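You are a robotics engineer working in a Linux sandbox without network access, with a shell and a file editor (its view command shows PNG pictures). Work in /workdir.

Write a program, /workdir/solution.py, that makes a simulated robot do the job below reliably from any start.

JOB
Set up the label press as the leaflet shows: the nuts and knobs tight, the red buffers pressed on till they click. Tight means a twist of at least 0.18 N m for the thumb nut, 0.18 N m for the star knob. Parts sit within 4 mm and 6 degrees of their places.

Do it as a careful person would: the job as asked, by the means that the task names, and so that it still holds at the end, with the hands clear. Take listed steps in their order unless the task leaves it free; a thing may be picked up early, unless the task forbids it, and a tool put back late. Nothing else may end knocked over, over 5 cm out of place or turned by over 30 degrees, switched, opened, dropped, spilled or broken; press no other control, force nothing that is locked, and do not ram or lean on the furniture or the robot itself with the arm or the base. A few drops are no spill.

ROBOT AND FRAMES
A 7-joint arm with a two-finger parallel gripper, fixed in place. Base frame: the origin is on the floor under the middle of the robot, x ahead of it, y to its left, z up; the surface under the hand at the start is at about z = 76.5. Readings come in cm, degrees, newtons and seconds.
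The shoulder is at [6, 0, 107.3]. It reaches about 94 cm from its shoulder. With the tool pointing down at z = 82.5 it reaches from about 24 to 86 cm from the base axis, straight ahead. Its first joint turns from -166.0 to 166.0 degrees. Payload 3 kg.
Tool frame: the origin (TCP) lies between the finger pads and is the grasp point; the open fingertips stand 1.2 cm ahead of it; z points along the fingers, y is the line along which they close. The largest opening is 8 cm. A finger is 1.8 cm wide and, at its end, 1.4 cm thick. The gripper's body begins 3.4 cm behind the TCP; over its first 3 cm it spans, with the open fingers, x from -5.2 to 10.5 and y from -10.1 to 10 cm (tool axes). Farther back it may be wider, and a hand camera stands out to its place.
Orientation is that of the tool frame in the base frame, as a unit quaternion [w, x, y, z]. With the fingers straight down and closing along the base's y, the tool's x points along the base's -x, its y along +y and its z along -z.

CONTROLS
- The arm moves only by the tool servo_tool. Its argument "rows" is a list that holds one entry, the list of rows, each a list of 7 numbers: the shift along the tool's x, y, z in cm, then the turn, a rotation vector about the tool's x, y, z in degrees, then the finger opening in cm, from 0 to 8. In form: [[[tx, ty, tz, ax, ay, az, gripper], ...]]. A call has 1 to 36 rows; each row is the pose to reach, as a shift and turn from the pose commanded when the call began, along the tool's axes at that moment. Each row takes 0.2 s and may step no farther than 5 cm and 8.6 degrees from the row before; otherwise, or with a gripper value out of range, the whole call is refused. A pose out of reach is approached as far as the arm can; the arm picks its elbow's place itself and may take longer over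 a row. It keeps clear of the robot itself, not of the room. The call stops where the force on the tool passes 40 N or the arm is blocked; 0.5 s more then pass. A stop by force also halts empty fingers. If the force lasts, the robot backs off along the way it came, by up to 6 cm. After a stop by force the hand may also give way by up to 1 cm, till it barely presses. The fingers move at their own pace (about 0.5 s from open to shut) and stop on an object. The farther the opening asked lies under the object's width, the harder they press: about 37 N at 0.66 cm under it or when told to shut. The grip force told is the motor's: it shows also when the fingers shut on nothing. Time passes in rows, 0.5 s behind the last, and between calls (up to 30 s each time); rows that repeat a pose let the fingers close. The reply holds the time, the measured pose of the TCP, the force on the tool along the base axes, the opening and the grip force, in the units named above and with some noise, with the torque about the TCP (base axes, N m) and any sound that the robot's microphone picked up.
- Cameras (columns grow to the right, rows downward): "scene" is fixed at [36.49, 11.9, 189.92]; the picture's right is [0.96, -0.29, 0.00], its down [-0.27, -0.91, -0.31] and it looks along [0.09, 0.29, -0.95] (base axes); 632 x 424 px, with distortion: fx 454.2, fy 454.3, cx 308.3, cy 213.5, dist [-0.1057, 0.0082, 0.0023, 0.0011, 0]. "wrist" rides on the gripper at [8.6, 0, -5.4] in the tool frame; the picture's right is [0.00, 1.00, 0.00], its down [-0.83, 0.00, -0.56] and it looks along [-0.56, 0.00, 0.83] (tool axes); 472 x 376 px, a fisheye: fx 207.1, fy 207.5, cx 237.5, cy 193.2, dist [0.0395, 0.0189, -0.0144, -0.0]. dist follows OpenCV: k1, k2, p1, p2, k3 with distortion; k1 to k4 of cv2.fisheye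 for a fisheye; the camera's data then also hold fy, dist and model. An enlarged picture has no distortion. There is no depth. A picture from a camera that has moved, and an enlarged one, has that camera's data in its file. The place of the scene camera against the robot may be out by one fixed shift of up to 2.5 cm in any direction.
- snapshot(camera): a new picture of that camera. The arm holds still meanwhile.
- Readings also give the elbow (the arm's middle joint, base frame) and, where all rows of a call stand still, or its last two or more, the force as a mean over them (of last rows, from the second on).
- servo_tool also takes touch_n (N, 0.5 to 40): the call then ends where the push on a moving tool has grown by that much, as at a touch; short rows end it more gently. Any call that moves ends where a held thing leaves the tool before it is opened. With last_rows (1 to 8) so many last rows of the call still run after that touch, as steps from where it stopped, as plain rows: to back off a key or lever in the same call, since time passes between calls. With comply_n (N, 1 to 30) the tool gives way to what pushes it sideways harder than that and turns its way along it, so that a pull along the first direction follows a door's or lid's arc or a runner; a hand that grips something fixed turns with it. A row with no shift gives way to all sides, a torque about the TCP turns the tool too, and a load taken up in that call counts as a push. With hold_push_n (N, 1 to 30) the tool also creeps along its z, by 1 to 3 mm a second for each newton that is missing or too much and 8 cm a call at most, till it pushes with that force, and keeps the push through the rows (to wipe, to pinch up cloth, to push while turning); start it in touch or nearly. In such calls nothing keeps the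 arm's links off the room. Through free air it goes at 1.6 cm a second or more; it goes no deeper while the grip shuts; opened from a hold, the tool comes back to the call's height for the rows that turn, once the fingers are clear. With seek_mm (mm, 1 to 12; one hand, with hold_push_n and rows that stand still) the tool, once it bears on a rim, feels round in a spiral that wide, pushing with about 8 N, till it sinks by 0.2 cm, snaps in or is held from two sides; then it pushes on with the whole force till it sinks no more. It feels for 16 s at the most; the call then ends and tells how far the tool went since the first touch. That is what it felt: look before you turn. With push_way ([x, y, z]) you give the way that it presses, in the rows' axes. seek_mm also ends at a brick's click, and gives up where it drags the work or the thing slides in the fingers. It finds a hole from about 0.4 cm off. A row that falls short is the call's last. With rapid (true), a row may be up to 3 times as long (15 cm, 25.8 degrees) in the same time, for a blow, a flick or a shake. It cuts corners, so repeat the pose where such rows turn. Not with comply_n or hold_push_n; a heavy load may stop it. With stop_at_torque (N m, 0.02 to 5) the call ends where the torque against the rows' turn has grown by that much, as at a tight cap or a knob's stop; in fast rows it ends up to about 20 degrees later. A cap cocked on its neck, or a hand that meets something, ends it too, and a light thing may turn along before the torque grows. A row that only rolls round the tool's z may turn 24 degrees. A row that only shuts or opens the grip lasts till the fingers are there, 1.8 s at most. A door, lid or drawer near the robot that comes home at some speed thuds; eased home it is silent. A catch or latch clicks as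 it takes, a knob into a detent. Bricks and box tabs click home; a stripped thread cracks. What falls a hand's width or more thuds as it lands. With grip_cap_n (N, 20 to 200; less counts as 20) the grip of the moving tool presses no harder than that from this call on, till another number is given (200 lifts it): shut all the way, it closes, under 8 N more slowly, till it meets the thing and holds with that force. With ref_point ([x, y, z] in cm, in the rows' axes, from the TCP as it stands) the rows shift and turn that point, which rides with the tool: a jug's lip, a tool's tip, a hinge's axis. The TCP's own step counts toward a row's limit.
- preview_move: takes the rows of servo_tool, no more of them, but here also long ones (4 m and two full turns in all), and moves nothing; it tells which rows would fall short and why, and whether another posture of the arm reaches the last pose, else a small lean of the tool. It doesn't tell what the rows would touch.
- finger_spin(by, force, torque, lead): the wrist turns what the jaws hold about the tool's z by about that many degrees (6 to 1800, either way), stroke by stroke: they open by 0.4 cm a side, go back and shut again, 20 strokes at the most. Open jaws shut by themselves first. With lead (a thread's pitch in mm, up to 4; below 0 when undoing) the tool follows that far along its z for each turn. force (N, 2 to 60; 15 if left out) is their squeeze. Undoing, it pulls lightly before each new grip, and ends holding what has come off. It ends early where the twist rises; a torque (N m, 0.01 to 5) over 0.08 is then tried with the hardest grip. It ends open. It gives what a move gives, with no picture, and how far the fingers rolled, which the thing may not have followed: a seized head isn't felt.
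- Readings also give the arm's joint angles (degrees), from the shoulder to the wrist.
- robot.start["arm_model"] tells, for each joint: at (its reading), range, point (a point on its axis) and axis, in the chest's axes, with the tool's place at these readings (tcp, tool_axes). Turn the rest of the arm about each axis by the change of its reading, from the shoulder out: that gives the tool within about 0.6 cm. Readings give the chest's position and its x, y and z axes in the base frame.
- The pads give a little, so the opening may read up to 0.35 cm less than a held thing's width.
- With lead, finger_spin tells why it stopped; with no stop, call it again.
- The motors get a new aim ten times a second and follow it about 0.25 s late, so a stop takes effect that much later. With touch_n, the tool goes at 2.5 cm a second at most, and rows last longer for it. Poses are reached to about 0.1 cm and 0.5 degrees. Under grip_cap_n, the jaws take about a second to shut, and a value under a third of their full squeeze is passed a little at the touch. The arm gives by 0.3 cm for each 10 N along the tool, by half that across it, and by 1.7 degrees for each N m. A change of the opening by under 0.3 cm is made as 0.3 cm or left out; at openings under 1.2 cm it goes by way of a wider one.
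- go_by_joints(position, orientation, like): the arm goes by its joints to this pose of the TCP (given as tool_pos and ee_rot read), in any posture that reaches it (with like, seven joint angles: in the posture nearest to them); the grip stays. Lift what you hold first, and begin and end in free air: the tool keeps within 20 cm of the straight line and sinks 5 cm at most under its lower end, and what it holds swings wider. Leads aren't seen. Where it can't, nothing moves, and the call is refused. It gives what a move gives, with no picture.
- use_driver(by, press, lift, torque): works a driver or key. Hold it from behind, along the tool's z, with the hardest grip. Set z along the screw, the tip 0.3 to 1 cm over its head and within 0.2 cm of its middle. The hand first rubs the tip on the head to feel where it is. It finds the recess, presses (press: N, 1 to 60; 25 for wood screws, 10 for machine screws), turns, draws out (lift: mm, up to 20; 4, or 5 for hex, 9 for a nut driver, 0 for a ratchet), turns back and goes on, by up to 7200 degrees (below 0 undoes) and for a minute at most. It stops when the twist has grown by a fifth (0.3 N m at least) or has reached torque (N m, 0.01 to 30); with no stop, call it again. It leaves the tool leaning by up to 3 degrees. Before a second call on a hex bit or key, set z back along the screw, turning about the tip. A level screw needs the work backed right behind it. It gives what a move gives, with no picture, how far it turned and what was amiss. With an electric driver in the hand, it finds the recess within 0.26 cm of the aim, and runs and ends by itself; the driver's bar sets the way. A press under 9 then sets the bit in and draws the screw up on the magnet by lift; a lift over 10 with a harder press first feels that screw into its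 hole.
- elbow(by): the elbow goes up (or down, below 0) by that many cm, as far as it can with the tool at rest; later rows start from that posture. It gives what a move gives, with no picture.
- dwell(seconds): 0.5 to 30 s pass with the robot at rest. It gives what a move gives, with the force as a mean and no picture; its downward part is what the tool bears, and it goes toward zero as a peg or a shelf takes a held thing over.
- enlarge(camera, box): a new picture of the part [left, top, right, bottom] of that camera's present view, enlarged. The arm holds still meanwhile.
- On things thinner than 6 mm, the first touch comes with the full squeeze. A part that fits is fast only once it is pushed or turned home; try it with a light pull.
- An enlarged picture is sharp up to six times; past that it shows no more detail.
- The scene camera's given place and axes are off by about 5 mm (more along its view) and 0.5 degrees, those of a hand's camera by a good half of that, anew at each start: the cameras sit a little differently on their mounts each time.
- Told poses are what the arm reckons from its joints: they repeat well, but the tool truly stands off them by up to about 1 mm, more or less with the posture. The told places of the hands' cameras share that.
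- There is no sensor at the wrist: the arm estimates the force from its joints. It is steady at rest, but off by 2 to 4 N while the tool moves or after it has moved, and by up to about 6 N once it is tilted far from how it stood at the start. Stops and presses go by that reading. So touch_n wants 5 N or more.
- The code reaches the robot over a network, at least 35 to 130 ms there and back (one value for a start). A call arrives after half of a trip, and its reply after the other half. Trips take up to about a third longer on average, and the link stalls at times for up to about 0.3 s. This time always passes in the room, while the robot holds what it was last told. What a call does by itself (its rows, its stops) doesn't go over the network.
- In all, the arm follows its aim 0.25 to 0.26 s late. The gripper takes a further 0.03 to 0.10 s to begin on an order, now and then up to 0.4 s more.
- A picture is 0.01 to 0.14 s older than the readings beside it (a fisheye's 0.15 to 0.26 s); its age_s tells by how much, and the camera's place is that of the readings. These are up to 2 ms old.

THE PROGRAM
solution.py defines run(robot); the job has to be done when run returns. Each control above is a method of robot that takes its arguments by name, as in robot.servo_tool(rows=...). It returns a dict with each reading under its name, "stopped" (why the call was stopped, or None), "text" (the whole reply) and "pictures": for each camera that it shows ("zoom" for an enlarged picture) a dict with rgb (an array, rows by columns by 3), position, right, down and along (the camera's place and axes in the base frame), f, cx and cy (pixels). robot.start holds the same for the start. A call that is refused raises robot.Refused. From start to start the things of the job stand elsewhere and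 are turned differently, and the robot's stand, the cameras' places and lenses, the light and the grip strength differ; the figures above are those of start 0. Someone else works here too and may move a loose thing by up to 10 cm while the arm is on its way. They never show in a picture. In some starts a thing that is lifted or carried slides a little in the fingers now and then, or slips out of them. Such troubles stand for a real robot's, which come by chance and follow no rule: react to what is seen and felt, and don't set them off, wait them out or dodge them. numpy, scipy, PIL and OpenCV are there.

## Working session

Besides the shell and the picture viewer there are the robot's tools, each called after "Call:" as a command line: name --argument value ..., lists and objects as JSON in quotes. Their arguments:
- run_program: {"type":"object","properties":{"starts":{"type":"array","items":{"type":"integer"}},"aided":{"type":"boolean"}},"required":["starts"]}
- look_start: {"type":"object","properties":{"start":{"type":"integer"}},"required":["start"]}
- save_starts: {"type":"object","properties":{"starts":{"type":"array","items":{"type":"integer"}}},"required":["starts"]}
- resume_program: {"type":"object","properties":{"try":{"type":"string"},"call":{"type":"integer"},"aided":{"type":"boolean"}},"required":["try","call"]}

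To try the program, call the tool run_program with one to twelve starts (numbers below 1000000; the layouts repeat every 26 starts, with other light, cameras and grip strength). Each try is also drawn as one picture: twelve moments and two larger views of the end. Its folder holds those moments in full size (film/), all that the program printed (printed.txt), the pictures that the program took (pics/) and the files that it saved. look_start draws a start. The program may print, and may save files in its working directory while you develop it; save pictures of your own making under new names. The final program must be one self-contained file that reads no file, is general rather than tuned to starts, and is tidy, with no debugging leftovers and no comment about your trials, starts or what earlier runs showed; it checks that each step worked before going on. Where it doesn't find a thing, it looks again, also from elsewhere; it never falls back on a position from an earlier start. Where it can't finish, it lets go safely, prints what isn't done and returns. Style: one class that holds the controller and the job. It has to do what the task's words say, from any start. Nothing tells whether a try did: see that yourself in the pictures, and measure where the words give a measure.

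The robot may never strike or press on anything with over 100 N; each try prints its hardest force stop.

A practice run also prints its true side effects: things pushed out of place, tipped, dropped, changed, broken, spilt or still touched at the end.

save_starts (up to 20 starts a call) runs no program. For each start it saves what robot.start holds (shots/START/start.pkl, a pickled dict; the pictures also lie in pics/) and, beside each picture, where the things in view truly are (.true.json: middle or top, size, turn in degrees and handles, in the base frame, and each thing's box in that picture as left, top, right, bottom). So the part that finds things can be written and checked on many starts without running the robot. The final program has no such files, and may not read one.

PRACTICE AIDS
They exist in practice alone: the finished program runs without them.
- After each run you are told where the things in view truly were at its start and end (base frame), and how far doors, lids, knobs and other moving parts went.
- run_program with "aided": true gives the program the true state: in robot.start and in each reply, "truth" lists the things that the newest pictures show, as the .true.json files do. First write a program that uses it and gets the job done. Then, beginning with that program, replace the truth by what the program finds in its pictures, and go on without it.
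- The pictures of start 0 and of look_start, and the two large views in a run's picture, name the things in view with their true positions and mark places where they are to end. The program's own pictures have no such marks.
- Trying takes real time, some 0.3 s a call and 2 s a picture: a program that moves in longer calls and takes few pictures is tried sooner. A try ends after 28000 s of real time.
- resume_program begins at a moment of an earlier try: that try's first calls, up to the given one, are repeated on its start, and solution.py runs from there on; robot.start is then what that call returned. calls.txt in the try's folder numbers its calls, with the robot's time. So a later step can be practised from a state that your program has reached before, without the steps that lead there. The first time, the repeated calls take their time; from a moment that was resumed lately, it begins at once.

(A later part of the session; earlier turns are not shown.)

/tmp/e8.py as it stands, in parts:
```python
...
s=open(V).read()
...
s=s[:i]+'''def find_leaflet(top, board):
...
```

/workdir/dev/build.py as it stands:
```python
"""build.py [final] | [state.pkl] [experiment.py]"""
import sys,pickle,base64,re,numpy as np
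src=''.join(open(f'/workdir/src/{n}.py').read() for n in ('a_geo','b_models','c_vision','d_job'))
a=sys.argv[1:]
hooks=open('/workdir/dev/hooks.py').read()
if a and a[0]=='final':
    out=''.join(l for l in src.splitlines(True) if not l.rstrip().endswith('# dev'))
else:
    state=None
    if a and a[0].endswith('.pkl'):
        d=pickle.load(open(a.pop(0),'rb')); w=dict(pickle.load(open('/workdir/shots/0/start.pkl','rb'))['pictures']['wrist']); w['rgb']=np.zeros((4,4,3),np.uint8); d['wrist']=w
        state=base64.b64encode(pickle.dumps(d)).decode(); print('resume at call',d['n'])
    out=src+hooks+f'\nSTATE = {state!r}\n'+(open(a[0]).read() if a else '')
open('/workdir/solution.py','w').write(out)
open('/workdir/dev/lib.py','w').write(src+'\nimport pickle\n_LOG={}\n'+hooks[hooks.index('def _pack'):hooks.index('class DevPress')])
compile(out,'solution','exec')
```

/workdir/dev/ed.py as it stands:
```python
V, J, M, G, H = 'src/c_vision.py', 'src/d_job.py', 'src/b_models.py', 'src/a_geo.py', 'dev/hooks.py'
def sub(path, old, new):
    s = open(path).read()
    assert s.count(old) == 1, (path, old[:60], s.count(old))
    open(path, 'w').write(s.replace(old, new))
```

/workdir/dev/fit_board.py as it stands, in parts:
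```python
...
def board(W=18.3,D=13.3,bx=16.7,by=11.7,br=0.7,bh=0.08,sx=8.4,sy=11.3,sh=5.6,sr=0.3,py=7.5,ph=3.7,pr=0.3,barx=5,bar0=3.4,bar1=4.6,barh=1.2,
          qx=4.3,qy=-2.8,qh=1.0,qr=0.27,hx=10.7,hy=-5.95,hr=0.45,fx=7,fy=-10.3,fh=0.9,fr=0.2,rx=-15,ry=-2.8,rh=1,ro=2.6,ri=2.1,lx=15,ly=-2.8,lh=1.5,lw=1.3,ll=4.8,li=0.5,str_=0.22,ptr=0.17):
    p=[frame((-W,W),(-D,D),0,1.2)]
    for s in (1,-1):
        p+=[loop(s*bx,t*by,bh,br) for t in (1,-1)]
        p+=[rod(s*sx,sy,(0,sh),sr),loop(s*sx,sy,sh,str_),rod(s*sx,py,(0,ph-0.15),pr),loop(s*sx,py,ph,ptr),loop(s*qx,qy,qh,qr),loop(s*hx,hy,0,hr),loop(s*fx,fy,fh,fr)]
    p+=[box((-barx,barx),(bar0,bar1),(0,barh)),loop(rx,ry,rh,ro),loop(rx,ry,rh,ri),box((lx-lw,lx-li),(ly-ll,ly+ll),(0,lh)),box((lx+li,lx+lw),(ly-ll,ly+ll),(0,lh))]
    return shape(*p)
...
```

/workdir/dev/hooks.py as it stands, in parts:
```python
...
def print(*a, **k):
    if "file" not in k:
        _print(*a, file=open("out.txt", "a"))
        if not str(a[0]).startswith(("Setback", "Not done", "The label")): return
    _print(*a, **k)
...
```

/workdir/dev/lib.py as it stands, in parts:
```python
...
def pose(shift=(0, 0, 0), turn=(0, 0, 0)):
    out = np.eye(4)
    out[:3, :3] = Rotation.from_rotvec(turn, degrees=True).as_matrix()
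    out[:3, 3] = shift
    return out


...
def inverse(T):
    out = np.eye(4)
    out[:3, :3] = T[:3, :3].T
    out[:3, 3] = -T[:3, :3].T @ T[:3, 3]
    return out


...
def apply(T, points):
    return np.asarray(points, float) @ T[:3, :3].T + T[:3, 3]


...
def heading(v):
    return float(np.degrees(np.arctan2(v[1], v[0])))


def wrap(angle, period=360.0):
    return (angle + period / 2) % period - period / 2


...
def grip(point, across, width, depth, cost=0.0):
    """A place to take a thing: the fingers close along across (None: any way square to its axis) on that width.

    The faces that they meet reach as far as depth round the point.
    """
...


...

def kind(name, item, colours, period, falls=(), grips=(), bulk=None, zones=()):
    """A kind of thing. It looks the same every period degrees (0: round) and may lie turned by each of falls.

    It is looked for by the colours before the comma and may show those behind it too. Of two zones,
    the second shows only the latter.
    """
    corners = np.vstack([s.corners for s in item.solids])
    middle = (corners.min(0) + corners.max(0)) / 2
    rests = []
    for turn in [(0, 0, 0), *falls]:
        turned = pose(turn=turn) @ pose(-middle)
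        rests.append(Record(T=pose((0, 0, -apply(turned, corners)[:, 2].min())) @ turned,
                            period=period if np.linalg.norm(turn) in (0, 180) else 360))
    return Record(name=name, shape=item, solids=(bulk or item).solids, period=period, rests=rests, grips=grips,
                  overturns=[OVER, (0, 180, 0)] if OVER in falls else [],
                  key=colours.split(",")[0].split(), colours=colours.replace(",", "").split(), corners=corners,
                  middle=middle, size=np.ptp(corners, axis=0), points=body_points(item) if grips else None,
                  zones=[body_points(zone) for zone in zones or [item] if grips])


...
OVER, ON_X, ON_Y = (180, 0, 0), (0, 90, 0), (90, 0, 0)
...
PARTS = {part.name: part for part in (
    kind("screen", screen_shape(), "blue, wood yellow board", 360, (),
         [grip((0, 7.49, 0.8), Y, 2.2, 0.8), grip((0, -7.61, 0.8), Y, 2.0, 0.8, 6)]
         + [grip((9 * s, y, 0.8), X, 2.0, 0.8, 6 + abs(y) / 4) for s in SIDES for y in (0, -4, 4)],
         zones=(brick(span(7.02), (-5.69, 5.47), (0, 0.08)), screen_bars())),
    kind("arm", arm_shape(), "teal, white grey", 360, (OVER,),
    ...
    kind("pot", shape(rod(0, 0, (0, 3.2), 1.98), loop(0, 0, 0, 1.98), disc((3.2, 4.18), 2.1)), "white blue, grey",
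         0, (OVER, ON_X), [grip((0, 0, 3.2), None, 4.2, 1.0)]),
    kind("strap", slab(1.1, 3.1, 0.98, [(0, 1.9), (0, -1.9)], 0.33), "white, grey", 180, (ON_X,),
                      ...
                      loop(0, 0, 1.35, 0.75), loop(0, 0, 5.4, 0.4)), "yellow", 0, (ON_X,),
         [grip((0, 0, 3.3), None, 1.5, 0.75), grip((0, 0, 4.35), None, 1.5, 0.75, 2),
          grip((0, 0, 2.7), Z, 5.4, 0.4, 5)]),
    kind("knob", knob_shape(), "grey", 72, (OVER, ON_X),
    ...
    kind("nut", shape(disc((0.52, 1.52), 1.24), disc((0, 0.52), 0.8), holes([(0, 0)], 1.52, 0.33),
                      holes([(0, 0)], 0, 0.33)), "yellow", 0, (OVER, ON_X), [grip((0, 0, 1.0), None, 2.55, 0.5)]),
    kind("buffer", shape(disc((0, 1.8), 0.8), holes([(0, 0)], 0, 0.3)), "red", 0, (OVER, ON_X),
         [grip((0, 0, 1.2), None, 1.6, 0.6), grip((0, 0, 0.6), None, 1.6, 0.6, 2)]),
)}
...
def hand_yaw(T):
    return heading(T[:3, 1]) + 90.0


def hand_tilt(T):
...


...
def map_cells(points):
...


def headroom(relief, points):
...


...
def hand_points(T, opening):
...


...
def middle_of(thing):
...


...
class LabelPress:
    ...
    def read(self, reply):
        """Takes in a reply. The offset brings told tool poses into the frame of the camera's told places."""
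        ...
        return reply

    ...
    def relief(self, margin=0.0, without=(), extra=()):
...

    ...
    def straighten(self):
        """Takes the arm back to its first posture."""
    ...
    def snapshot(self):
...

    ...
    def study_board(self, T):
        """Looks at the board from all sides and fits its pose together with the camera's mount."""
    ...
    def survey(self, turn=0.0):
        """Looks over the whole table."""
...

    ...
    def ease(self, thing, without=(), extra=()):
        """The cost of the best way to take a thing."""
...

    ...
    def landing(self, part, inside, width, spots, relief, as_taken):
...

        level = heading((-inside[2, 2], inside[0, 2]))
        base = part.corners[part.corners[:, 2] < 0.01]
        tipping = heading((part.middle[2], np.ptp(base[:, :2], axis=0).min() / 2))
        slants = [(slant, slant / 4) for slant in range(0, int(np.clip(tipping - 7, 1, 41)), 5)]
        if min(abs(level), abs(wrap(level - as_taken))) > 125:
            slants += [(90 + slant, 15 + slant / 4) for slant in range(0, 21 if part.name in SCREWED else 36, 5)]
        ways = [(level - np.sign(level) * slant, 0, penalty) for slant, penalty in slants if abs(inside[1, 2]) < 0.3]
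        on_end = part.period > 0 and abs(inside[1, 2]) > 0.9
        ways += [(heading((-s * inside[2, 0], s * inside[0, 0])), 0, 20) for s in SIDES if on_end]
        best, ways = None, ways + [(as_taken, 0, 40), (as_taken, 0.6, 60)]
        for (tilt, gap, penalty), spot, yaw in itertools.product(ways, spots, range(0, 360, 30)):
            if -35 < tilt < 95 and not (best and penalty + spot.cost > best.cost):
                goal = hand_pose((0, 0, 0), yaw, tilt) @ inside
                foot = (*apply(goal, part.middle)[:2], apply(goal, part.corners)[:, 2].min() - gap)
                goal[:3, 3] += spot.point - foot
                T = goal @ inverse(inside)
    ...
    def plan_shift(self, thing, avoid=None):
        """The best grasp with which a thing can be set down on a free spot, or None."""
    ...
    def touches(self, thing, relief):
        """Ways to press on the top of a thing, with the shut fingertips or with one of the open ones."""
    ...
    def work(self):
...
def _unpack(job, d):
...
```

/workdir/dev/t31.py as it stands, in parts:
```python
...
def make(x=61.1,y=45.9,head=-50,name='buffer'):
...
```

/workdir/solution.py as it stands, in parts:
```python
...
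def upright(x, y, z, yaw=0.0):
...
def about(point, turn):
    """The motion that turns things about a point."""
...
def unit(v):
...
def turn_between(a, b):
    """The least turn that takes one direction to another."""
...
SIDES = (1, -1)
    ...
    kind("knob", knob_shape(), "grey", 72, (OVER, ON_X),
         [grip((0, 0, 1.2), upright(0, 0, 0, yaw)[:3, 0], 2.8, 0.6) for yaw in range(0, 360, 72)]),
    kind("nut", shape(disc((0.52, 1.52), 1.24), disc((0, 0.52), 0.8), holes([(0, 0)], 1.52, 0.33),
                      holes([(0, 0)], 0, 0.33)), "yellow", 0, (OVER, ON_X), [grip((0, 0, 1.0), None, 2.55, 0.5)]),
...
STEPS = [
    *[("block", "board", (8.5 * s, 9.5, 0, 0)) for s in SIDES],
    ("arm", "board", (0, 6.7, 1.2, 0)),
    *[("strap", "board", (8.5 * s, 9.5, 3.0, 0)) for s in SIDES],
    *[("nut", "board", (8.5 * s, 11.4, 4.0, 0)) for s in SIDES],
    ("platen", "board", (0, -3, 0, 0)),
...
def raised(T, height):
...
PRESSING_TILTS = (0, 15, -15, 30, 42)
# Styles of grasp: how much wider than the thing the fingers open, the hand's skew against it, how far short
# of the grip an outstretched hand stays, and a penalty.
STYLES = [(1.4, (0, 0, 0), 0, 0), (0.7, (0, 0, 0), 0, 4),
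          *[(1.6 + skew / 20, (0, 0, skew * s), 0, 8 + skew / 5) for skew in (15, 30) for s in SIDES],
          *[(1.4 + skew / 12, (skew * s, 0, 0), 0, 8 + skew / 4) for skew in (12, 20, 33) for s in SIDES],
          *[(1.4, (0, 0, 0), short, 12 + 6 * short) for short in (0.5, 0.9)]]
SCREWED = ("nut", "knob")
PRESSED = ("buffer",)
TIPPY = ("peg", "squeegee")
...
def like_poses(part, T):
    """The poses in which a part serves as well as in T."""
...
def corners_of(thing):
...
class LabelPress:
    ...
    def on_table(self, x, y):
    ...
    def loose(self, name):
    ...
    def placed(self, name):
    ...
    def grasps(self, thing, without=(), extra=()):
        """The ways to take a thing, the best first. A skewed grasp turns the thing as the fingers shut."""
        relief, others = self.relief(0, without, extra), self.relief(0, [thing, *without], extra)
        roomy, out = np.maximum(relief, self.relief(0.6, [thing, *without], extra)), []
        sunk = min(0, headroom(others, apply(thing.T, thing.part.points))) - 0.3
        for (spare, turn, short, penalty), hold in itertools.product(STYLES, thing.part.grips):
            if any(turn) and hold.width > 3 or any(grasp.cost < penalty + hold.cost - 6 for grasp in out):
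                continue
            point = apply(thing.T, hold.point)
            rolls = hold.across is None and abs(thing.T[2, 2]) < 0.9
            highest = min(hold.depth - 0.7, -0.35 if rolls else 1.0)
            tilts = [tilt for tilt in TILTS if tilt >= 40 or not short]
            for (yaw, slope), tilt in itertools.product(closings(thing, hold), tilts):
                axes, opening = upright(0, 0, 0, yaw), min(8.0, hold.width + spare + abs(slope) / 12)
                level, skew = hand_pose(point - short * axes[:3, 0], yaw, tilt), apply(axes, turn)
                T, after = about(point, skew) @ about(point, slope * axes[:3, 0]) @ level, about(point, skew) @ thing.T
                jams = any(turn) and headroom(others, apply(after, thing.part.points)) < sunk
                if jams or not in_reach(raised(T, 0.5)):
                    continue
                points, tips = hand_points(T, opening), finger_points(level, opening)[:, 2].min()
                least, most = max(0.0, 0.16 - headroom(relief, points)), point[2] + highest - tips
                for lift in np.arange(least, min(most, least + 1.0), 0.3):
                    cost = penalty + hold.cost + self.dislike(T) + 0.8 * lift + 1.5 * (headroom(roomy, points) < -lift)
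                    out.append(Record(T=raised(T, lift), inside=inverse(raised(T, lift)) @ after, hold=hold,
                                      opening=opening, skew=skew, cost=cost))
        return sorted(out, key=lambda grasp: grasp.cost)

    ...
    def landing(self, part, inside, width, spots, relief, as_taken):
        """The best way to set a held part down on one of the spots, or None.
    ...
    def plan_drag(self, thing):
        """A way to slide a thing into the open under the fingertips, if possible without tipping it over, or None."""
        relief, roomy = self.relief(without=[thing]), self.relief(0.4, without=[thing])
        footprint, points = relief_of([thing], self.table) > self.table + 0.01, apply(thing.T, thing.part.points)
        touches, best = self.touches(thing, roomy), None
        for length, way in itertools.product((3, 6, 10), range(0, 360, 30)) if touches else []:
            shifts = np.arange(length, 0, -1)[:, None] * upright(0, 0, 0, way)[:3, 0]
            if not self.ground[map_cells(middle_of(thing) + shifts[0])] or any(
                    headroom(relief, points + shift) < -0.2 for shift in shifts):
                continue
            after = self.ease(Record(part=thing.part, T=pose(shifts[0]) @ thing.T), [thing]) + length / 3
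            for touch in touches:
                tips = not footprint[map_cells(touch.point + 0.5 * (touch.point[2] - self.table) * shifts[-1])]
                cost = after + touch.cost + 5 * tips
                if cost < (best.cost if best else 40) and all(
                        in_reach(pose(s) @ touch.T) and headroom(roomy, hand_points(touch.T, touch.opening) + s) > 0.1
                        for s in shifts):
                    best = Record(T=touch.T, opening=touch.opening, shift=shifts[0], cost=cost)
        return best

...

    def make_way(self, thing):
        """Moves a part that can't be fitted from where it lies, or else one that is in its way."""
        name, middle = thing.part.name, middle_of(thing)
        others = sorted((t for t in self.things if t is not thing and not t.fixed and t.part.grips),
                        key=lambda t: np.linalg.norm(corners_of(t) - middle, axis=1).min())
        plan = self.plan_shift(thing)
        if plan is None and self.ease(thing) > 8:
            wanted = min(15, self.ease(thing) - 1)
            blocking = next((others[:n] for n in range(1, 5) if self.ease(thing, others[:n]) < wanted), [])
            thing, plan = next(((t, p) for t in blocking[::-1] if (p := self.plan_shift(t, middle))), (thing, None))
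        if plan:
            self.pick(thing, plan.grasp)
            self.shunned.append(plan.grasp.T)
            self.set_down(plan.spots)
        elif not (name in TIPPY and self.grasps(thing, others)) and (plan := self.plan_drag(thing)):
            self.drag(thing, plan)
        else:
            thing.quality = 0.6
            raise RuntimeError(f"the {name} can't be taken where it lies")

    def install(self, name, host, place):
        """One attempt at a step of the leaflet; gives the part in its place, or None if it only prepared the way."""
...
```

```bash
cd /workdir && export OMP_NUM_THREADS=1 OPENBLAS_NUM_THREADS=1 && sed -n 73,79p src/b_models.py && cp dev/lib.py dev/lib_037.py && python3 - <<'E'
import sys; sys.path.insert(0,'dev')
from ed import *
sub(M,'''def kind(name, item,''','''def axial_grip(height, depth):
    """The grip by its two ends for a round thing that has fallen on its side."""
    return grip((0, 0, height / 2), Z, height, depth, 5)


def kind(name, item,''')
sub(M,'''[grip((0, 0, 3.2), None, 4.2, 1.0)]),''','''[grip((0, 0, 3.2), None, 4.2, 1.0), axial_grip(4.18, 1.0)]),''')
sub(M,'''grip((0, 0, 4.35), None, 1.5, 0.75, 2),
          grip((0, 0, 2.7), Z, 5.4, 0.4, 5)]),''','''grip((0, 0, 4.35), None, 1.5, 0.75, 2), axial_grip(5.4, 0.4)]),''')
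sub(M,'''"yellow", 0, (OVER, ON_X), [grip((0, 0, 1.0), None, 2.55, 0.5)]),''','''"yellow", 0, (OVER, ON_X),
         [grip((0, 0, 1.0), None, 2.55, 0.5), axial_grip(1.52, 0.4)]),''')
sub(M,'''grip((0, 0, 0.6), None, 1.6, 0.6, 2)]),''','''grip((0, 0, 0.6), None, 1.6, 0.6, 2), axial_grip(1.8, 0.4)]),''')
sub(J,"on_end = part.period > 0 and","on_end = part.period > 90 and")
E
python3 dev/build.py >/dev/null; cp final_037.py solution.py; python3 dev/t31.py; python3 -c "
import sys; sys.path.insert(0,'dev')
from lib import *
print(PARTS['knob'].size)"
```

```text
def knob_shape():
    def lobes(angle):
        return 1.375 + 0.133 * np.cos(5 * angle)
    return shape(drum(0, 0, (0.6, 1.8), 1.3), loop(0, 0, 1.8, lobes), loop(0, 0, 0.6, lobes),
                 loop(0, 0, 1.8, 0.33), loop(0, 0, 0, 0.33), disc((0, 0.6), 0.8))


-60 [ 9.8 17. ] 0 ease 40 40 shift None drag None touches 15 0.7 12.8
-45 [ 9.8 16.8] 0 ease 40 40 shift None drag None touches 27 0.8 12.5
-30 [ 9.8 16.5] 0 ease 40 40 shift None drag None touches 33 0.8 11.0
120 [11.6 16.5] 0 ease 40 40 shift None drag None touches 15 1.1 14.1
135 [11.6 16.8] 0 ease 40 40 shift None drag None touches 27 0.9 11.9
150 [11.6 17. ] 0 ease 40 40 shift None drag None touches 33 1.1 13.5
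[ 0.37140092 21.64679293 -2.        ]
[2.6 2.6 1.8]
```

```bash
cd /workdir && export OMP_NUM_THREADS=1 OPENBLAS_NUM_THREADS=1 && cat > dev/t32.py <<'E'
import sys,time; sys.path.insert(0,'dev')
from t31 import *
job,th=make(head=-45); th.T[:2,3]+=np.array([61.1,45.9])-middle_of(th)[:2]
B=job.board.T
print('mid',apply(inverse(B),middle_of(th)).round(1),[(t.part.name,apply(inverse(B),middle_of(t)).round(1)) for t in job.things if not t.fixed])
others=[t for t in job.things if t is not th and not t.fixed and t.part.grips]
roomy=job.relief(0.4,without=[th])
for t in job.touches(th,roomy): print('yaw %.0f tilt %.0f open %.0f cost %.1f room %.2f'%(wrap(hand_yaw(t.T)-heading(B[:3,0])),hand_tilt(t.T),t.opening,t.cost,headroom(roomy,hand_points(t.T,t.opening))))
for dx in (-10,-6,-3,0,2,3,4,6,8,10,14):
    th2=Record(part=th.part,T=pose(dx*B[:3,0])@th.T)
    print(dx,round(job.ease(th2,[th]),1),round(job.ease(th2,[th]+others),1),job.ground[map_cells(middle_of(th2))])
for o in others:
    if np.linalg.norm(middle_of(o)-middle_of(th))<15:
        p=job.plan_shift(o,middle_of(th)); print(o.part.name,job.ease(o),p and p.cost)
E
python3 dev/t32.py
```

```text
mid [10.7 16.8 -1.2] [('screen', array([-37.3,  16.9,  -1.2])), ('clamp', array([-17.8, -18.7,  -1.5])), ('peg', array([ 3.8, 16.7,  0.7])), ('peg', array([44.9,  5.7,  0.7])), ('knob', array([50.2,  5.3, -1.1])), ('stand', array([31.5, 15.9, -1.1])), ('knob', array([51.2, 17.1, -1.1])), ('pot', array([31.1, 26.5,  0.1])), ('buffer', array([10.7, 16.8, -1.2])), ('squeegee', array([ 46.1, -14.2,   0.7]))]
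yaw -104 tilt 15 open 0 cost 1.5 room 0.12
yaw -89 tilt 15 open 0 cost 1.5 room 0.12
yaw -104 tilt 15 open 0 cost 1.6 room -0.15
yaw -104 tilt 15 open 0 cost 1.6 room -0.15
yaw -89 tilt 15 open 0 cost 1.6 room 0.12
yaw -89 tilt 15 open 0 cost 1.6 room 0.12
yaw -104 tilt 15 open 0 cost 1.8 room -0.15
yaw -89 tilt 15 open 0 cost 1.8 room 0.12
yaw -104 tilt 15 open 0 cost 1.8 room -0.15
yaw -89 tilt 15 open 0 cost 1.8 room 0.12
yaw -104 tilt 15 open 0 cost 1.9 room 0.12
yaw -89 tilt 15 open 0 cost 1.9 room 0.12
yaw -89 tilt 0 open 8 cost 3.0 room 0.48
yaw -89 tilt 0 open 8 cost 3.1 room 0.48
yaw -89 tilt 0 open 8 cost 3.1 room 0.48
yaw -89 tilt 0 open 8 cost 3.3 room 0.48
yaw -89 tilt 0 open 8 cost 3.3 room 0.48
yaw -89 tilt 0 open 8 cost 3.4 room 0.48
yaw -89 tilt 15 open 8 cost 4.5 room 0.12
yaw -89 tilt 15 open 8 cost 4.5 room 0.16
yaw -89 tilt 15 open 8 cost 4.6 room 0.12
yaw -89 tilt 15 open 8 cost 4.6 room 0.16
yaw -89 tilt 15 open 8 cost 4.6 room 0.16
yaw -89 tilt 15 open 8 cost 4.8 room 0.16
yaw -89 tilt 15 open 8 cost 4.8 room 0.12
yaw -89 tilt 15 open 8 cost 4.8 room 0.16
yaw -89 tilt 15 open 8 cost 4.9 room 0.16
-10 40 40 True
-6 40 40 True
-3 40 40 True
0 40 40 True
2 40 7.0 True
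3 40 7.0 True
4 40 7.0 True
6 7.0 7.0 True
8 7.0 7.0 True
10 15.7 15.7 True
14 40 40 True
peg 0.0 0.8409141639502787
```

```bash
cd /workdir && export OMP_NUM_THREADS=1 OPENBLAS_NUM_THREADS=1 && python3 - <<'E'
import sys; sys.path.insert(0,'dev')
from ed import *
sub(M,'''for yaw in range(0, 360, 72)]),''','''for yaw in range(0, 360, 72)]
         + [axial_grip(1.8, 0.4)]),''')
sub(J,'''# Styles of grasp: how much wider than the thing the fingers open, the hand's skew against it, how far short
# of the grip an outstretched hand stays, and a penalty.
STYLES = [(1.4, (0, 0, 0), 0, 0), (0.7, (0, 0, 0), 0, 4),
          *[(1.6 + skew / 20, (0, 0, skew * s), 0, 8 + skew / 5) for skew in (15, 30) for s in SIDES],
          *[(1.4 + skew / 12, (skew * s, 0, 0), 0, 8 + skew / 4) for skew in (12, 20, 33) for s in SIDES],
          *[(1.4, (0, 0, 0), short, 12 + 6 * short) for short in (0.5, 0.9)]]
''','''# Styles of grasp: how much wider than the thing the fingers open, the hand's skew against it, how far short
# of the grip an outstretched hand stays, how far to one side of it the hand stands, and a penalty.
STYLES = [(1.4, (0, 0, 0), 0, 0, 0), (0.7, (0, 0, 0), 0, 0, 4),
          *[(1.6 + skew / 20, (0, 0, skew * s), 0, 0, 8 + skew / 5) for skew in (15, 30) for s in SIDES],
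          *[(1.4 + skew / 12, (skew * s, 0, 0), 0, 0, 8 + skew / 4) for skew in (12, 20, 33) for s in SIDES],
          *[(1.4, (0, 0, 0), short, 0, 12 + 6 * short) for short in (0.5, 0.9)],
          *[(1.0 + 2 * aside, (0, 0, 0), 0, aside * s, 16 + aside) for aside in (1.0, 1.8, 2.5) for s in SIDES]]
''')
sub(J,'''"""The ways to take a thing, the best first. A skewed grasp turns the thing as the fingers shut."""''',
'''"""The ways to take a thing, the best first. The shutting fingers turn or slide it to their middle."""''')
sub(J,'''        for (spare, turn, short, penalty), hold in itertools.product(STYLES, thing.part.grips):
            if any(turn) and hold.width > 3 or any(grasp.cost < penalty + hold.cost - 6 for grasp in out):
                continue
''','''        for (spare, turn, short, aside, penalty), hold in itertools.product(STYLES, thing.part.grips):
            if any(turn) and hold.width > 3 or any(grasp.cost < penalty + hold.cost - 6 for grasp in out):
                continue
            if aside and (thing.part.name in TIPPY or hold.width + spare > 8):
                continue
''')
sub(J,'''                T, after = about(point, skew) @ about(point, slope * axes[:3, 0]) @ level, about(point, skew) @ thing.T
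                jams = any(turn) and headroom(others, apply(after, thing.part.points)) < sunk
''','''                nudge = pose(aside * axes[:3, 1]) @ about(point, skew)
                T, after = nudge @ about(point, slope * axes[:3, 0]) @ level, nudge @ thing.T
                jams = (any(turn) or aside) and headroom(others, apply(after, thing.part.points)) < sunk
''')
sub(J,'''shifts = np.arange(length, 0, -1)[:, None] * upright(0, 0, 0, way)[:3, 0]''','''shifts = np.arange(length, 0, -1)[:, None] * upright(0, 0, 0, heading(self.board.T[:3, 0]) + way)[:3, 0]''')
sub(J,'''        name, middle = thing.part.name, middle_of(thing)
        others = sorted((t for t in self.things if t is not thing and not t.fixed and t.part.grips),
                        key=lambda t: np.linalg.norm(corners_of(t) - middle, axis=1).min())
        plan = self.plan_shift(thing)
        if plan is None and self.ease(thing) > 8:
            wanted = min(15, self.ease(thing) - 1)
            blocking = next((others[:n] for n in range(1, 5) if self.ease(thing, others[:n]) < wanted), [])
            thing, plan = next(((t, p) for t in blocking[::-1] if (p := self.plan_shift(t, middle))), (thing, None))
        if plan:
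            print("  shifting", thing.part.name)  # dev
            self.pick(thing, plan.grasp)
            self.shunned.append(plan.grasp.T)
            self.set_down(plan.spots)
        elif not (name in TIPPY and self.grasps(thing, others)) and (plan := self.plan_drag(thing)):
            self.drag(thing, plan)
        else:
            thing.quality = 0.6
            raise RuntimeError(f"the {name} can't be taken where it lies")
''','''        def distance(other):
            return np.linalg.norm(corners_of(other) - middle, axis=1).min()

        name, middle = thing.part.name, middle_of(thing)
        others = sorted((t for t in self.things if t is not thing and not t.fixed and t.part.grips), key=distance)
        if self.shift(thing):
            return
        eases = [self.ease(thing, others[:n]) for n in range(5)]
        wanted = min(max(15, min(eases) + 1), eases[0] - 1)
        blocking = others[:next((n for n, ease in enumerate(eases) if ease < wanted), 0)]
        if eases[0] > 8 and any(self.shift(other, middle) for other in blocking[::-1]):
            return
        if not (name in TIPPY and self.grasps(thing, others)) and (plan := self.plan_drag(thing)):
            self.drag(thing, plan)
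        elif not any(self.shift(other, middle) for other in others if distance(other) < 14):
            thing.quality = 0.6
            raise RuntimeError(f"the {name} can't be taken where it lies")
''')
sub(J,'''    def make_way(self, thing):''','''    def shift(self, thing, avoid=None):
        """Takes a loose thing to a free spot; False if there is no way to."""
        plan = self.plan_shift(thing, avoid)
        if plan:
            print("  shifting", thing.part.name)  # dev
            self.pick(thing, plan.grasp)
            self.shunned.append(plan.grasp.T)
            self.set_down(plan.spots)
        return plan is not None

    def make_way(self, thing):''')
E
python3 dev/build.py >/dev/null; cp final_037.py solution.py
cat > dev/t33.py <<'E'
"""make_way with ideal physics; parts fallen near the press or in the gap by the leaflet."""
import sys,time,io,contextlib,importlib; sys.path.insert(0,'dev')
from util import *
L=importlib.import_module(sys.argv[1]); globals().update({k:v for k,v in vars(L).items() if not k.startswith('__')})
import random as rnd
runs=sorted(r for r in glob.glob('runs/02[678]_start*') if glob.glob(r+'/state_*_step17.pkl'))
def rest_of(part,T,table):
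    up=T[2,:3]
    if part.period in (0,72):
        lean=np.degrees(np.arccos(np.clip(up[2],-1,1)))
        base=part.corners[part.corners[:,2]<0.01]; tip=heading((part.middle[2],np.ptp(base[:,:2],axis=0).min()/2))
        want=np.array([0,0,1.]) if lean<tip else np.array([0,0,-1.]) if lean>135 else unit(up*(1,1,0))
    else:
        k=np.argmax(np.abs(up)*(1/part.size)**0.7); want=np.eye(3)[k]*np.sign(up[k])
    T=about(apply(T,part.middle),turn_between(T[:3,:3]@want,Z))@T
    return raised(T,table-apply(T,part.corners)[:,2].min())
class Ideal(LabelPress):
    def pick(s,th,g): s._th,s._g=th,g
    def set_down(s,spots):
        th,g=s._th,s._g
        l=s.landing(th.part,g.inside,g.hold.width,spots,s.relief(0.3,without=[th]),hand_tilt(g.T))
        th.T=rest_of(th.part,l.goal,s.table); s.log.append('%s%s %d>%d z%.0f c%.0f'%(th.part.name[:3],'|' if g.hold.across is not None and abs(g.hold.across[2])>.9 else '',hand_tilt(g.T),hand_tilt(l.goal@inverse(g.inside)),th.T[2,2],g.cost))
    def drag(s,th,p): th.T=pose(p.shift)@th.T; s.log.append('drag%.0f'%np.linalg.norm(p.shift))
def load(path):
    class R: Refused=KeyError; start=pickle.load(open('/workdir/shots/0/start.pkl','rb'))
    job=Ideal(R); L._unpack(job,pickle.load(open(path,'rb'))); job.shunned=[]; job.log=[]; return job
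def solve(job,th,step):
    _,host,place=STEPS[step]; goals=like_poses(th.part,job.placed(host).T@upright(*place))
    for i in range(10):
        if job.plan(th,goals): job.log.append('FIT'); break
        try:
            with contextlib.redirect_stdout(io.StringIO()): job.make_way(th)
        except RuntimeError: job.log.append('STUCK'); break
    return job.log
if sys.argv[2]=='193':
    for head in (-60,-45,-30,135):
        job=load(sorted(glob.glob('runs/027_start141/state_*_step9.pkl'))[0]); th=job.loose('buffer')[0]
        rest=th.part.rests[2]; th.T=upright(61.1,45.9,job.table,head-heading(rest.T[:3,2]))@rest.T
        t=time.time(); print(head,solve(job,th,9),'%.0fs'%(time.time()-t),flush=True)
    sys.exit()
names=['peg','nut','nut','buffer','buffer','knob','knob','strap','pot','squeegee','clamp','block']
for seed in range(int(sys.argv[2]),int(sys.argv[3])):
    rnd.seed(seed)
    while True:
        name=rnd.choice(names); step=rnd.choice([i for i,s in enumerate(STEPS) if s[0]==name])
        r=rnd.choice(runs); fs=sorted(glob.glob(r+'/state_*_step%d.pkl'%step))
        if not fs: continue
        job=load(fs[0])
        if not job.loose(name): continue
        th=job.loose(name)[0]; part=th.part; rest=rnd.choice(part.rests+part.rests[-1:])
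        xy=(rnd.uniform(-5,24),rnd.uniform(14,19.5))
        th.T=upright(*job.on_table(*xy),rnd.uniform(0,360))@rest.T; th.quality=0.9
        if headroom(job.relief(without=[th]),apply(th.T,part.points))>=-0.1: break
    t=time.time(); start=(np.round(xy,1),(inverse(job.board.T)@th.T)[:3,2].round(1)); log=solve(job,th,step)
    print(seed,name,r[5:],step,*start,'|',' | '.join(log),'%.0fs'%(time.time()-t),'' if log[-1]=='FIT' else '<<<<<<',flush=True)
E
(timeout 200 python3 dev/t33.py lib_037 0 40 > dev/o1.txt 2>&1 &) ; timeout 100 python3 dev/t33.py lib 193; timeout 150 python3 dev/t33.py lib 0 40; echo OLD; cat dev/o1.txt
```

```text
-60 ['peg 0>0 z1 c0', 'buf| 9>9 z-0 c27', 'buf -25>45 z1 c3', 'FIT'] 21s
-45 ['peg 0>0 z1 c0', 'buf| 0>0 z-0 c24', 'buf -25>45 z1 c3', 'FIT'] 27s
-30 ['drag6', 'buf| 0>0 z0 c18', 'buf -25>45 z1 c3', 'FIT'] 33s
0 buffer 027_start134 9 [ 9.6 15.6] [-0. -0. -1.] | squ -9>-9 z1 c4 | buf 35>-25 z0 c7 | buf -19>45 z1 c4 | FIT 53s 
1 nut 026_start118 5 [ 9.4 16.5] [-0. -0.  1.] | nut 9>9 z1 c2 | FIT 2s 
2 peg 026_start110 10 [19.2 18. ] [ 0.3 -1.   0. ] | peg 0>0 z0 c2 | peg -19>70 z1 c6 | FIT 9s 
3 knob 028_start133 14 [-0.4 19.3] [-0.  0.  1.] | FIT 0s 
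4 pot 028_start160 16 [ 1.4 17. ] [-0. -0.  1.] | FIT 2s 
5 squeegee 028_start156 17 [18.1 19.2] [-0.7 -0.7 -0. ] | squ| 0>0 z-0 c8 | squ| -25>65 z-0 c9 | squ 59>-30 z1 c7 | FIT 27s 
6 block 027_start130 1 [ 2.9 18.4] [-0.  0.  1.] | FIT 0s 
7 knob 027_start135 14 [-2.9 16.9] [-0.  0.  1.] | FIT 1s 
8 knob 026_start112 15 [ 4.8 17.8] [-0. -0.  1.] | kno 19>20 z1 c2 | FIT 3s 
9 strap 026_start118 4 [ 0.4 17.7] [-0. -0.  1.] | FIT 0s 
10 buffer 026_start107 8 [ 4.5 15.4] [ 0.9  0.5 -0. ] | buf| 19>20 z-0 c23 | buf -25>45 z1 c3 | FIT 12s 
11 nut 028_start161 5 [-3.3 15. ] [ 0. -0.  1.] | nut -9>-9 z1 c20 | FIT 8s 
12 nut 028_start131 6 [23.3 18.9] [-0. -0. -1.] | squ 0>0 z1 c0 | nut 0>0 z-1 c1 | nut 45>-24 z-0 c6 | nut -9>45 z1 c2 | FIT 28s 
OLD
0 buffer 027_start134 9 [ 9.6 15.6] [-0. -0. -1.] | squ -9>-9 z1 c4 | buf 35>-25 z0 c7 | buf -19>45 z1 c4 | FIT 44s 
1 nut 026_start118 5 [ 9.4 16.5] [-0. -0.  1.] | nut 9>9 z1 c2 | FIT 2s 
2 peg 026_start110 10 [19.2 18. ] [ 0.3 -1.   0. ] | peg 0>0 z0 c2 | peg -19>70 z1 c6 | FIT 6s 
3 knob 028_start133 14 [-0.4 19.3] [-0.  0.  1.] | FIT 0s 
4 pot 028_start160 16 [ 1.4 17. ] [-0. -0.  1.] | FIT 1s 
5 squeegee 028_start156 17 [18.1 19.2] [-0.7 -0.7 -0. ] | squ| 0>0 z-0 c8 | squ| -25>65 z-0 c9 | squ 59>-30 z1 c7 | FIT 19s 
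6 block 027_start130 1 [ 2.9 18.4] [-0.  0.  1.] | FIT 0s 
7 knob 027_start135 14 [-2.9 16.9] [-0.  0.  1.] | FIT 0s 
8 knob 026_start112 15 [ 4.8 17.8] [-0. -0.  1.] | kno 19>20 z1 c2 | FIT 3s 
9 strap 026_start118 4 [ 0.4 17.7] [-0. -0.  1.] | FIT 0s 
10 buffer 026_start107 8 [ 4.5 15.4] [ 0.9  0.5 -0. ] | STUCK 17s <<<<<<
11 nut 028_start161 5 [-3.3 15. ] [ 0. -0.  1.] | squ 0>0 z1 c2 | nut -9>-9 z1 c14 | FIT 28s 
12 nut 028_start131 6 [23.3 18.9] [-0. -0. -1.] | squ 0>0 z1 c0 | nut 0>0 z-1 c1 | nut 45>-24 z-0 c6 | nut -9>45 z1 c2 | FIT 30s 
13 buffer 028_start133 9 [13.9 17.7] [ 0. -0. -1.] | buf -9>45 z-0 c4 | buf -25>45 z1 c3 | FIT 13s 
14 strap 027_start135 4 [ 2.6 18.8] [-0.  0.  1.] | squ 0>0 z1 c4 | FIT 7s 
15 buffer 027_start139 8 [-0.4 19.4] [-0. -0.  1.] | FIT 1s 
```

```bash
cd /workdir && pkill -f t33.py; cat dev/hooks.py; cat dev/x10.py; cat dev/x9.py
```

```text
# ======== development hooks
import pickle, base64, traceback, time as _time, sys as _s
_fit = fit
_LOG = dict(n=0, last=None)
def _draw(view, items, screens=()):
    im = np.ascontiguousarray(view.rgb[:, :, ::-1])
    for item, T in items:
        e = find_edges(view, item, T, 0.01, [*view.hand, *screens])
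        if len(e.index):
            for p in project(view, apply(T, e.points)):
                cv2.circle(im, (int(p[0] * 16), int(p[1] * 16)), 12, (255, 0, 255), -1, cv2.LINE_AA, 4)
    return im
def _slim(v):
    return {k: x for k, x in vars(v).items() if k != "light"}
def fit(views, item, T, *a, **k):
    out = _fit(views, item, T, *a, **k)
    who = _s._getframe(1).f_code.co_name
    if who == "<listcomp>" and _s._getframe(2).f_code.co_name == "confirm": who = "confirm"
    if who == "confirm":
        if _LOG.get("conf") == _LOG["n"]: return out
        _LOG["conf"] = _LOG["n"]; who = "pick"
    if who not in ("judge", "study_board", "<genexpr>", "<listcomp>", "fittest") and views:
        name = next((n for n, p in PARTS.items() if p.shape is item), "x")
        tag = "f%03d_%s_%s" % (_LOG["n"], who, name)
        cv2.imwrite(tag + ".jpg", _draw(views[-1], [(item, out.T)], k.get("screens", a[3] if len(a) > 3 else ())))
        pickle.dump(dict(views=[_slim(v) for v in views], name=name, T=T, a=a, k=k, out=out, tool=_LOG["job"].tool, truth=_LOG.get("truth")), open(tag + ".pkl", "wb"))
    return out
class _Counter:
    def __init__(s, robot): s._r = robot
    def __getattr__(s, n):
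        x = getattr(s._r, n)
        if n in ("start", "Refused"): return x
        def call(**k):
            _LOG["n"] += 1
            r = x(**k)
            open("log.txt", "a").write("%d %s %s -> %s\n" % (_LOG["n"], n, {a: (len(b[0]) if a == "rows" else b) for a, b in k.items()}, " | ".join(l for l in r.get("text", "").split("\n") if not l.startswith(("chest", "elbow")))[:900]))
            if r.get("truth"): _LOG["truth"] = r["truth"]
            return r
        return call
def _pack(job):
    d = {k: v for k, v in vars(job).items() if k not in ("robot", "troubles", "reply", "things", "board", "held", "tool")}
    def one(t): return {**{k: v for k, v in vars(t).items() if k not in ("cover",)}, "part": t.part.name}
    d["things"] = [one(t) for t in job.things]
    d["held"] = one(job.held) if job.held else None
    d["ground"] = None if job.ground is None else cv2.convexHull(cv2.findNonZero(job.ground.astype(np.uint8)))[:, 0]
    d["n"] = _LOG["n"]
    return d
def _unpack(job, d):
    kinds = {**PARTS, "board": BOARD, "stand": STAND, "leaflet": LEAFLET}
    d = dict(d); _LOG["n"] = d.pop("n")
    def one(t): return Record(**{**t, "part": kinds[t["part"]]})
    vars(job).update(d); job.__dict__.setdefault("puzzles", [])
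    job.things = [one(t) for t in d["things"]]
    job.held = one(d["held"]) if d["held"] else None
    job.ground = None if d["ground"] is None else paint(MAP_SIZE, [d["ground"].astype(float)]) > 0
    job.board = job.things[0]
class DevPress(LabelPress):
    def save(self, tag):
        pickle.dump(_pack(self), open("state_%03d_%s.pkl" % (_LOG["n"], tag), "wb"))
    def get_bearings(self):
        return self.ground is not None or super().get_bearings()
    def install(self, name, *a):
        print("STEP", self.done, name, "t", self.reply["time"], "call", _LOG["n"], "cpu %.0f" % _time.process_time())
        self.save("step%d" % self.done)
        return super().install(name, *a)
    def tighten(self, *a):
        print("TIGHTEN", self.done, "t", self.reply["time"], "call", _LOG["n"])
        self.save("tighten%d" % self.done)
        return super().tighten(*a)
    def sits_at(self, thing, *a):
        out = super().sits_at(thing, *a)
        v = _LOG["view"]
        cv2.imwrite("f%03d_sits_%s.jpg" % (_LOG["n"], thing.part.name), _draw(v, [(thing.part.shape, thing.T)]))
        return out
    def close_up(self, *a):
        _LOG["view"] = super().close_up(*a)
        return _LOG["view"]
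    def recover(self):
        self.save("recover")
        return super().recover()
    def enlarge(self, *a):
        _LOG["view"] = super().enlarge(*a)
        return _LOG["view"]
    def scan(self, point, *a, **k):
        before = _pack(self); t = _time.process_time(); _LOG["view"] = None
        out = super().scan(point, *a, **k)
        v = _LOG["view"]
        if v is None: print("   no view for scan"); return out
        cv2.imwrite("f%03d_scan.jpg" % _LOG["n"], _draw(v, [(t.part.shape, t.T) for t in self.things if not t.fixed]))
        pickle.dump(dict(view=_slim(v), before=before, truth=_LOG.get("truth"), point=point, cpu=_time.process_time() - t), open("f%03d_scan.pkl" % _LOG["n"], "wb"))
        return out
    def examine(self, part, point, hints=()):
        global find_propped
        before, real = _pack(self), find_propped
        def spy(part, tops, *a):
            t = _time.process_time(); out = real(part, tops, *a)
            cv2.imwrite("f%03d_examine_%s.jpg" % (_LOG["n"], part.name), np.hstack([_draw(top.view, [(part.shape, out.T)], a[2]) for top in tops]))
            pickle.dump(dict(views=[_slim(top.view) for top in tops], before=before, name=part.name, point=point, hints=list(hints), out=out, truth=_LOG.get("truth"), cpu=_time.process_time() - t), open("f%03d_examine.pkl" % _LOG["n"], "wb"))
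            return out
        find_propped = spy
        try: out = super().examine(part, point, hints)
        finally: find_propped = real
        print("     truth", [(t["centre"], t.get("tilt")) for t in _LOG.get("truth") or [] if part.name in t["name"] and np.linalg.norm(np.array(t["centre"]) - point) < 20])
        return out
_print = print
def print(*a, **k):
    if "file" not in k:
        _print(*a, file=open("out.txt", "a"))
        if not str(a[0]).startswith(("Setback", "Not done", "The label")): return
    _print(*a, **k)
def run(robot):
    real = robot
    if STATE:
        d = pickle.loads(base64.b64decode(STATE))
        start = dict(robot.start); start["pictures"] = {"wrist": d.pop("wrist")}
        robot = _Counter(robot); robot.start = start
        if "ee_rot" not in start: start.update(real.dwell(seconds=0.5), pictures=start["pictures"])
        job = DevPress(robot); _LOG["job"] = job; _unpack(job, d); job.read(start)
    else:
        job = DevPress(_Counter(robot)); _LOG["job"] = job
    try:
        experiment(job) if "experiment" in globals() else job.work()
    finally:
        job.save("end")
_R = {}
def _chaos_go(self, poses):
    if not _R:
        rng = _R["rng"] = np.random.default_rng(int(self.robot.start["pictures"]["wrist"]["rgb"].sum()) + 5)
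        _R["steps"] = set(map(int, rng.choice(18, 4, replace=False)))
        print("CHAOS at", _R["steps"])
    if self.held and self.done in _R["steps"] and _s._getframe(2).f_code.co_name == "hover":
        _R["steps"].discard(self.done)
        cut = int(_R["rng"].integers(2 if _R["rng"].random() < 0.4 else len(poses)))
        self.follow(poses[:cut + 1] + [poses[cut]])
        print("CHAOS drop", self.held.part.name, "board", apply(inverse(self.board.T), self.tool[:3, 3]).round(1))
        self.set_fingers(min(8.0, self.held.hold.width + 2)); self.robot.dwell(seconds=1); self.set_fingers(0.0)
        if self.holding(): print("CHAOS still held")
        raise RuntimeError("CHAOS slip")
    return LabelPress.go(self, poses)
DevPress.go = _chaos_go
_R = {}
def _drop_hover(self, goal):
    if not _R:
        _R["x"] = 1
        self.move(raised(self.tool, 4) @ pose(turn=(14, 0, 0)))
        print("CHAOS drop", self.held.part.name)
        self.set_fingers(min(8.0, self.held.hold.width + 5)); self.robot.dwell(seconds=1); self.set_fingers(0.0)
        raise RuntimeError("CHAOS slip")
    return LabelPress.hover(self, goal)
DevPress.hover = _drop_hover
def experiment(job):
    STEPS[:] = STEPS[:job.done + 1]
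    job.work()
```

```bash
cd /workdir && cat > dev/x11.py <<'E'
def experiment(job):
    old, T = job.things, job.board.T
    job.offset = np.zeros(3); job.read(job.robot.start); job.snapshot()
    job.opening = 8.0; job.straighten()
    print("studied", job.study_board(T), (inverse(T) @ job.board.T).round(2))
    change = job.board.T @ inverse(T)
    for t in old[1:]:
        t.T = change @ t.T
    job.things = [job.board] + [t for t in old[1:] if t.fixed or t.part.name != "buffer"]
    job.shunned = []
    job.survey()
    STEPS[:] = STEPS[:job.done + 2]
    job.work()
E
python3 dev/build.py runs/027_start141/state_435_step9.pkl dev/x11.py
```

```text
resume at call 435
```

Call:
resume_program --try "037_start193" --call 380 --aided true

```text
start 193: the program ran to its end; ended at 1254 s after 171 calls; force stops 0; side effects: none; picture: runs/038_start193/film.png
truly, at the start (base frame, cm): bearing block middle [60.5, 14.2, 76.0], turned 52.0 degrees; bearing strap middle [56.2, 24.4, 75.0], turned -49.0 degrees; guide peg middle [56.1, 50.6, 77.2], turned 5.0 degrees; bearing block middle [52.7, 13.7, 76.0], turned 44.0 degrees; bearing strap middle [68.7, 8.3, 75.0], turned 76.0 degrees; guide peg middle [77.2, 13.5, 77.2], turned -32.0 degrees; hinge arm middle [12.5, 61.9, 76.4], turned -11.0 degrees; label platen middle [68.8, 23.0, 75.3], turned -58.0 degrees; label screen middle [27.7, 80.3, 75.3], turned 63.0 degrees; screen clamp middle [16.2, 41.4, 75.0], turned 130.0 degrees; label squeegee middle [63.8, -1.2, 77.2], turned -127.0 degrees; sealed ink pot middle [82.3, 38.0, 76.6], turned -56.0 degrees; thumb nut middle [58.3, 6.8, 75.2], turned -124.0 degrees; rubber buffer middle [63.4, 44.7, 75.4], turned -143.0 degrees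; thumb nut middle [36.2, 24.0, 75.2], turned -139.0 degrees; rubber buffer middle [80.8, 17.3, 75.4], turned 28.0 degrees
truly, at the end (base frame, cm): bearing block middle [54.4, 42.4, 78.0], turned 135.0 degrees; bearing strap middle [54.5, 42.4, 80.0], turned -45.0 degrees; guide peg middle [67.1, 27.3, 77.2], turned 56.0 degrees; bearing block middle [42.4, 54.4, 78.0], turned 135.0 degrees; bearing strap middle [42.5, 54.4, 80.0], turned 135.0 degrees; guide peg middle [45.2, 29.8, 77.8], turned -2.0 degrees; hinge arm middle [46.5, 46.5, 79.6], turned -45.0 degrees; label platen middle [39.6, 39.6, 77.3], turned -45.0 degrees; label screen middle [27.7, 80.3, 75.3], turned 63.0 degrees; screen clamp middle [16.2, 41.4, 75.0], turned 130.0 degrees; label squeegee middle [63.8, -1.2, 77.2], turned -127.0 degrees; sealed ink pot middle [82.3, 38.0, 76.6], turned -56.0 degrees; thumb nut middle [43.8, 55.8, 81.2], turned -73.0 degrees; rubber buffer middle [29.3, 39.2, 77.4], turned 5.0 degrees; thumb nut middle [55.8, 43.8, 81.2], turned -146.0 degrees; rubber buffer middle [39.2, 29.3, 77.4], turned 58.0 degrees
Setback: the buffer is not where it was
The label press is set up.
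```

```bash
cd /workdir; cut -c1-220 runs/038_start193/out.txt; ls runs/038_start193/*.jpg
```

```text
   straightened [64.2, -10.2, 4.5, 128.7, 0.7, 61.5, 68.2] None
board [41.64 41.57 76.36] support 0.62
studied True [[ 1.   -0.   -0.    0.19]
 [ 0.    1.    0.   -0.17]
 [ 0.   -0.    1.   -0.11]
 [ 0.    0.    0.    1.  ]]
STEP 9 buffer t 963.9 call 479 cpu 12
   dragged [ 4.2 -4.3 -0. ] [-4.6, 1.3, 3.6]
STEP 9 buffer t 1012.5 call 489 cpu 39
  shifting buffer
  pick buffer tilt 12 roll 11 w 1.6 cost 14.4
  confirm buffer support 0.13 [-0.05 -0.05  0.  ] [-15, -12]
Setback: the buffer is not where it was
STEP 9 buffer t 1045.1 call 499 cpu 55
  examined buffer support 0.73 merit 0.72 [61.8 44.4 75.2] tilt 91
     truth [([61.8, 44.5, 75.3], 90)]
  shifting peg
  pick peg tilt 0 roll -0 w 1.5 cost 0.0
  confirm peg support 0.95 [-0.04 -0.08  0.  ] []
   width 1.42 grip 44.2 F [-0.6, -1.5, -0.6] at [-0.02  0.   -0.04]
   in hand 0.29 [-0.02 -0.01 -0.01 -0.06  0.23 -0.01] | free 0.95 [-0.1   0.03  0.91] [ 0.1 -3.  -0. ] SLID
   lowered: gap 0.16 off [ 0.07 -0.03] [-0.   0.  -0.1] F [0.6, -2.5, 0.3] 
STEP 9 buffer t 1106.7 call 526 cpu 73
  shifting buffer
  pick buffer tilt 10 roll 8 w 1.8 cost 19.2
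  confirm buffer support 0.90 [-0.05 -0.01 -1.63] []
   width 1.5 grip 43.6 F [-0.3, -1.0, -2.9] at [-0.11  0.    0.86]
   in hand 1.00 [ 0.07  0.   -0.01  0.29  0.   -0.  ] | free 1.00 [ 0.18  0.   -0.09] [ 0.3  0.  -0.2] 
   lowered: gap -0.03 off [-0.    0.06] [ 0.   0.1 -0.1] F [-0.4, -1.8, -0.9] 
STEP 9 buffer t 1138.4 call 544 cpu 77
  shifting buffer
  pick buffer tilt 25 roll 165 w 1.6 cost 3.5
  confirm buffer support 1.00 [-0.18 -0.01  1.12] [-21, -23]
   width 1.27 grip 44.1 F [-0.8, -3.0, -2.1] at [0.44 0.   1.12]
   in hand 1.00 [-0.18  0.05 -0.02 -0.03  0.58 -0.22] | free 1.00 [-0.11  0.06  0.22] [-0.1  8.4 -0.1] 
   lowered: gap -0.24 off [0.05 0.04] [-0.1 -0.1  0.2] F [-1.6, -2.4, 0.9] 
STEP 9 buffer t 1174.1 call 562 cpu 84
  pick buffer tilt 0 roll -17 w 1.6 cost 0.2
  confirm buffer support 0.97 [ 0.04  0.01 -0.  ] [-24, -25]
   width 1.34 grip 44.7 F [0.3, -1.2, 0.3] at [-0.01 -0.    0.24]
   in hand 0.84 [-0.13  0.02 -0.04  0.08 -0.07  0.  ] | free 0.84 [-0.02  0.02 -0.12] [ 0.4 -0.3  0. ] 
   over: entry 0.78 off [-0.04 -0.04]
   lowered: gap 0.85 off [-0.04 -0.01] [0.1 0.1 0.1] F [-0.5, -1.5, 1.0] 
   stopped: stopped in row 3: it sank and bears again, or is held from two sides; the commanded pose is now the measured one 1204.5
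   seek: gap -0.04 off [ 0.13 -0.07] F [0.3, -0.1, -0.4] ['heard: snap']
   placed support 1.00 [-0.02 -0.09  0.03] [ 0.  -0.1 -0.1]
STEP 10 peg t 1210.2 call 584 cpu 89
  pick peg tilt 0 roll 109 w 1.5 cost 0.0
  confirm peg support 0.94 [-0.02  0.08  0.  ] []
   width 1.4 grip 44.1 F [-0.9, -2.9, -0.3] at [ 0.05 -0.    0.03]
   in hand 0.99 [-0.1   0.08 -0.    0.09 -0.91  0.01] | free 0.99 [-0.09  0.08 -0.04] [ 0. -2.  0.] 
   over: entry 1.35 off [-0.04  0.01]
   lowered: gap -0.01 off [0.03 0.02] [-0.2 -0.1 -0.1] F [-0.2, -3.9, -0.1] 
   placed support 0.99 [ 0.06  0.02 -0.02] [ 0.2  0.1 -0.1]
The label press is set up.
runs/038_start193/f462_scan.jpg
runs/038_start193/f465_scan.jpg
runs/038_start193/f469_scan.jpg
runs/038_start193/f472_scan.jpg
runs/038_start193/f475_scan.jpg
runs/038_start193/f479_scan.jpg
runs/038_start193/f482_scan.jpg
runs/038_start193/f492_scan.jpg
runs/038_start193/f495_pick_buffer.jpg
runs/038_start193/f499_scan.jpg
runs/038_start193/f502_scan.jpg
runs/038_start193/f511_examine_buffer.jpg
runs/038_start193/f514_pick_peg.jpg
runs/038_start193/f520_check_hold_peg.jpg
runs/038_start193/f529_scan.jpg
runs/038_start193/f532_pick_buffer.jpg
runs/038_start193/f538_check_hold_buffer.jpg
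runs/038_start193/f547_scan.jpg
runs/038_start193/f550_pick_buffer.jpg
runs/038_start193/f556_check_hold_buffer.jpg
runs/038_start193/f565_scan.jpg
runs/038_start193/f568_pick_buffer.jpg
runs/038_start193/f574_check_hold_buffer.jpg
runs/038_start193/f584_sits_buffer.jpg
runs/038_start193/f587_scan.jpg
runs/038_start193/f590_pick_peg.jpg
runs/038_start193/f596_check_hold_peg.jpg
runs/038_start193/f605_sits_peg.jpg
```

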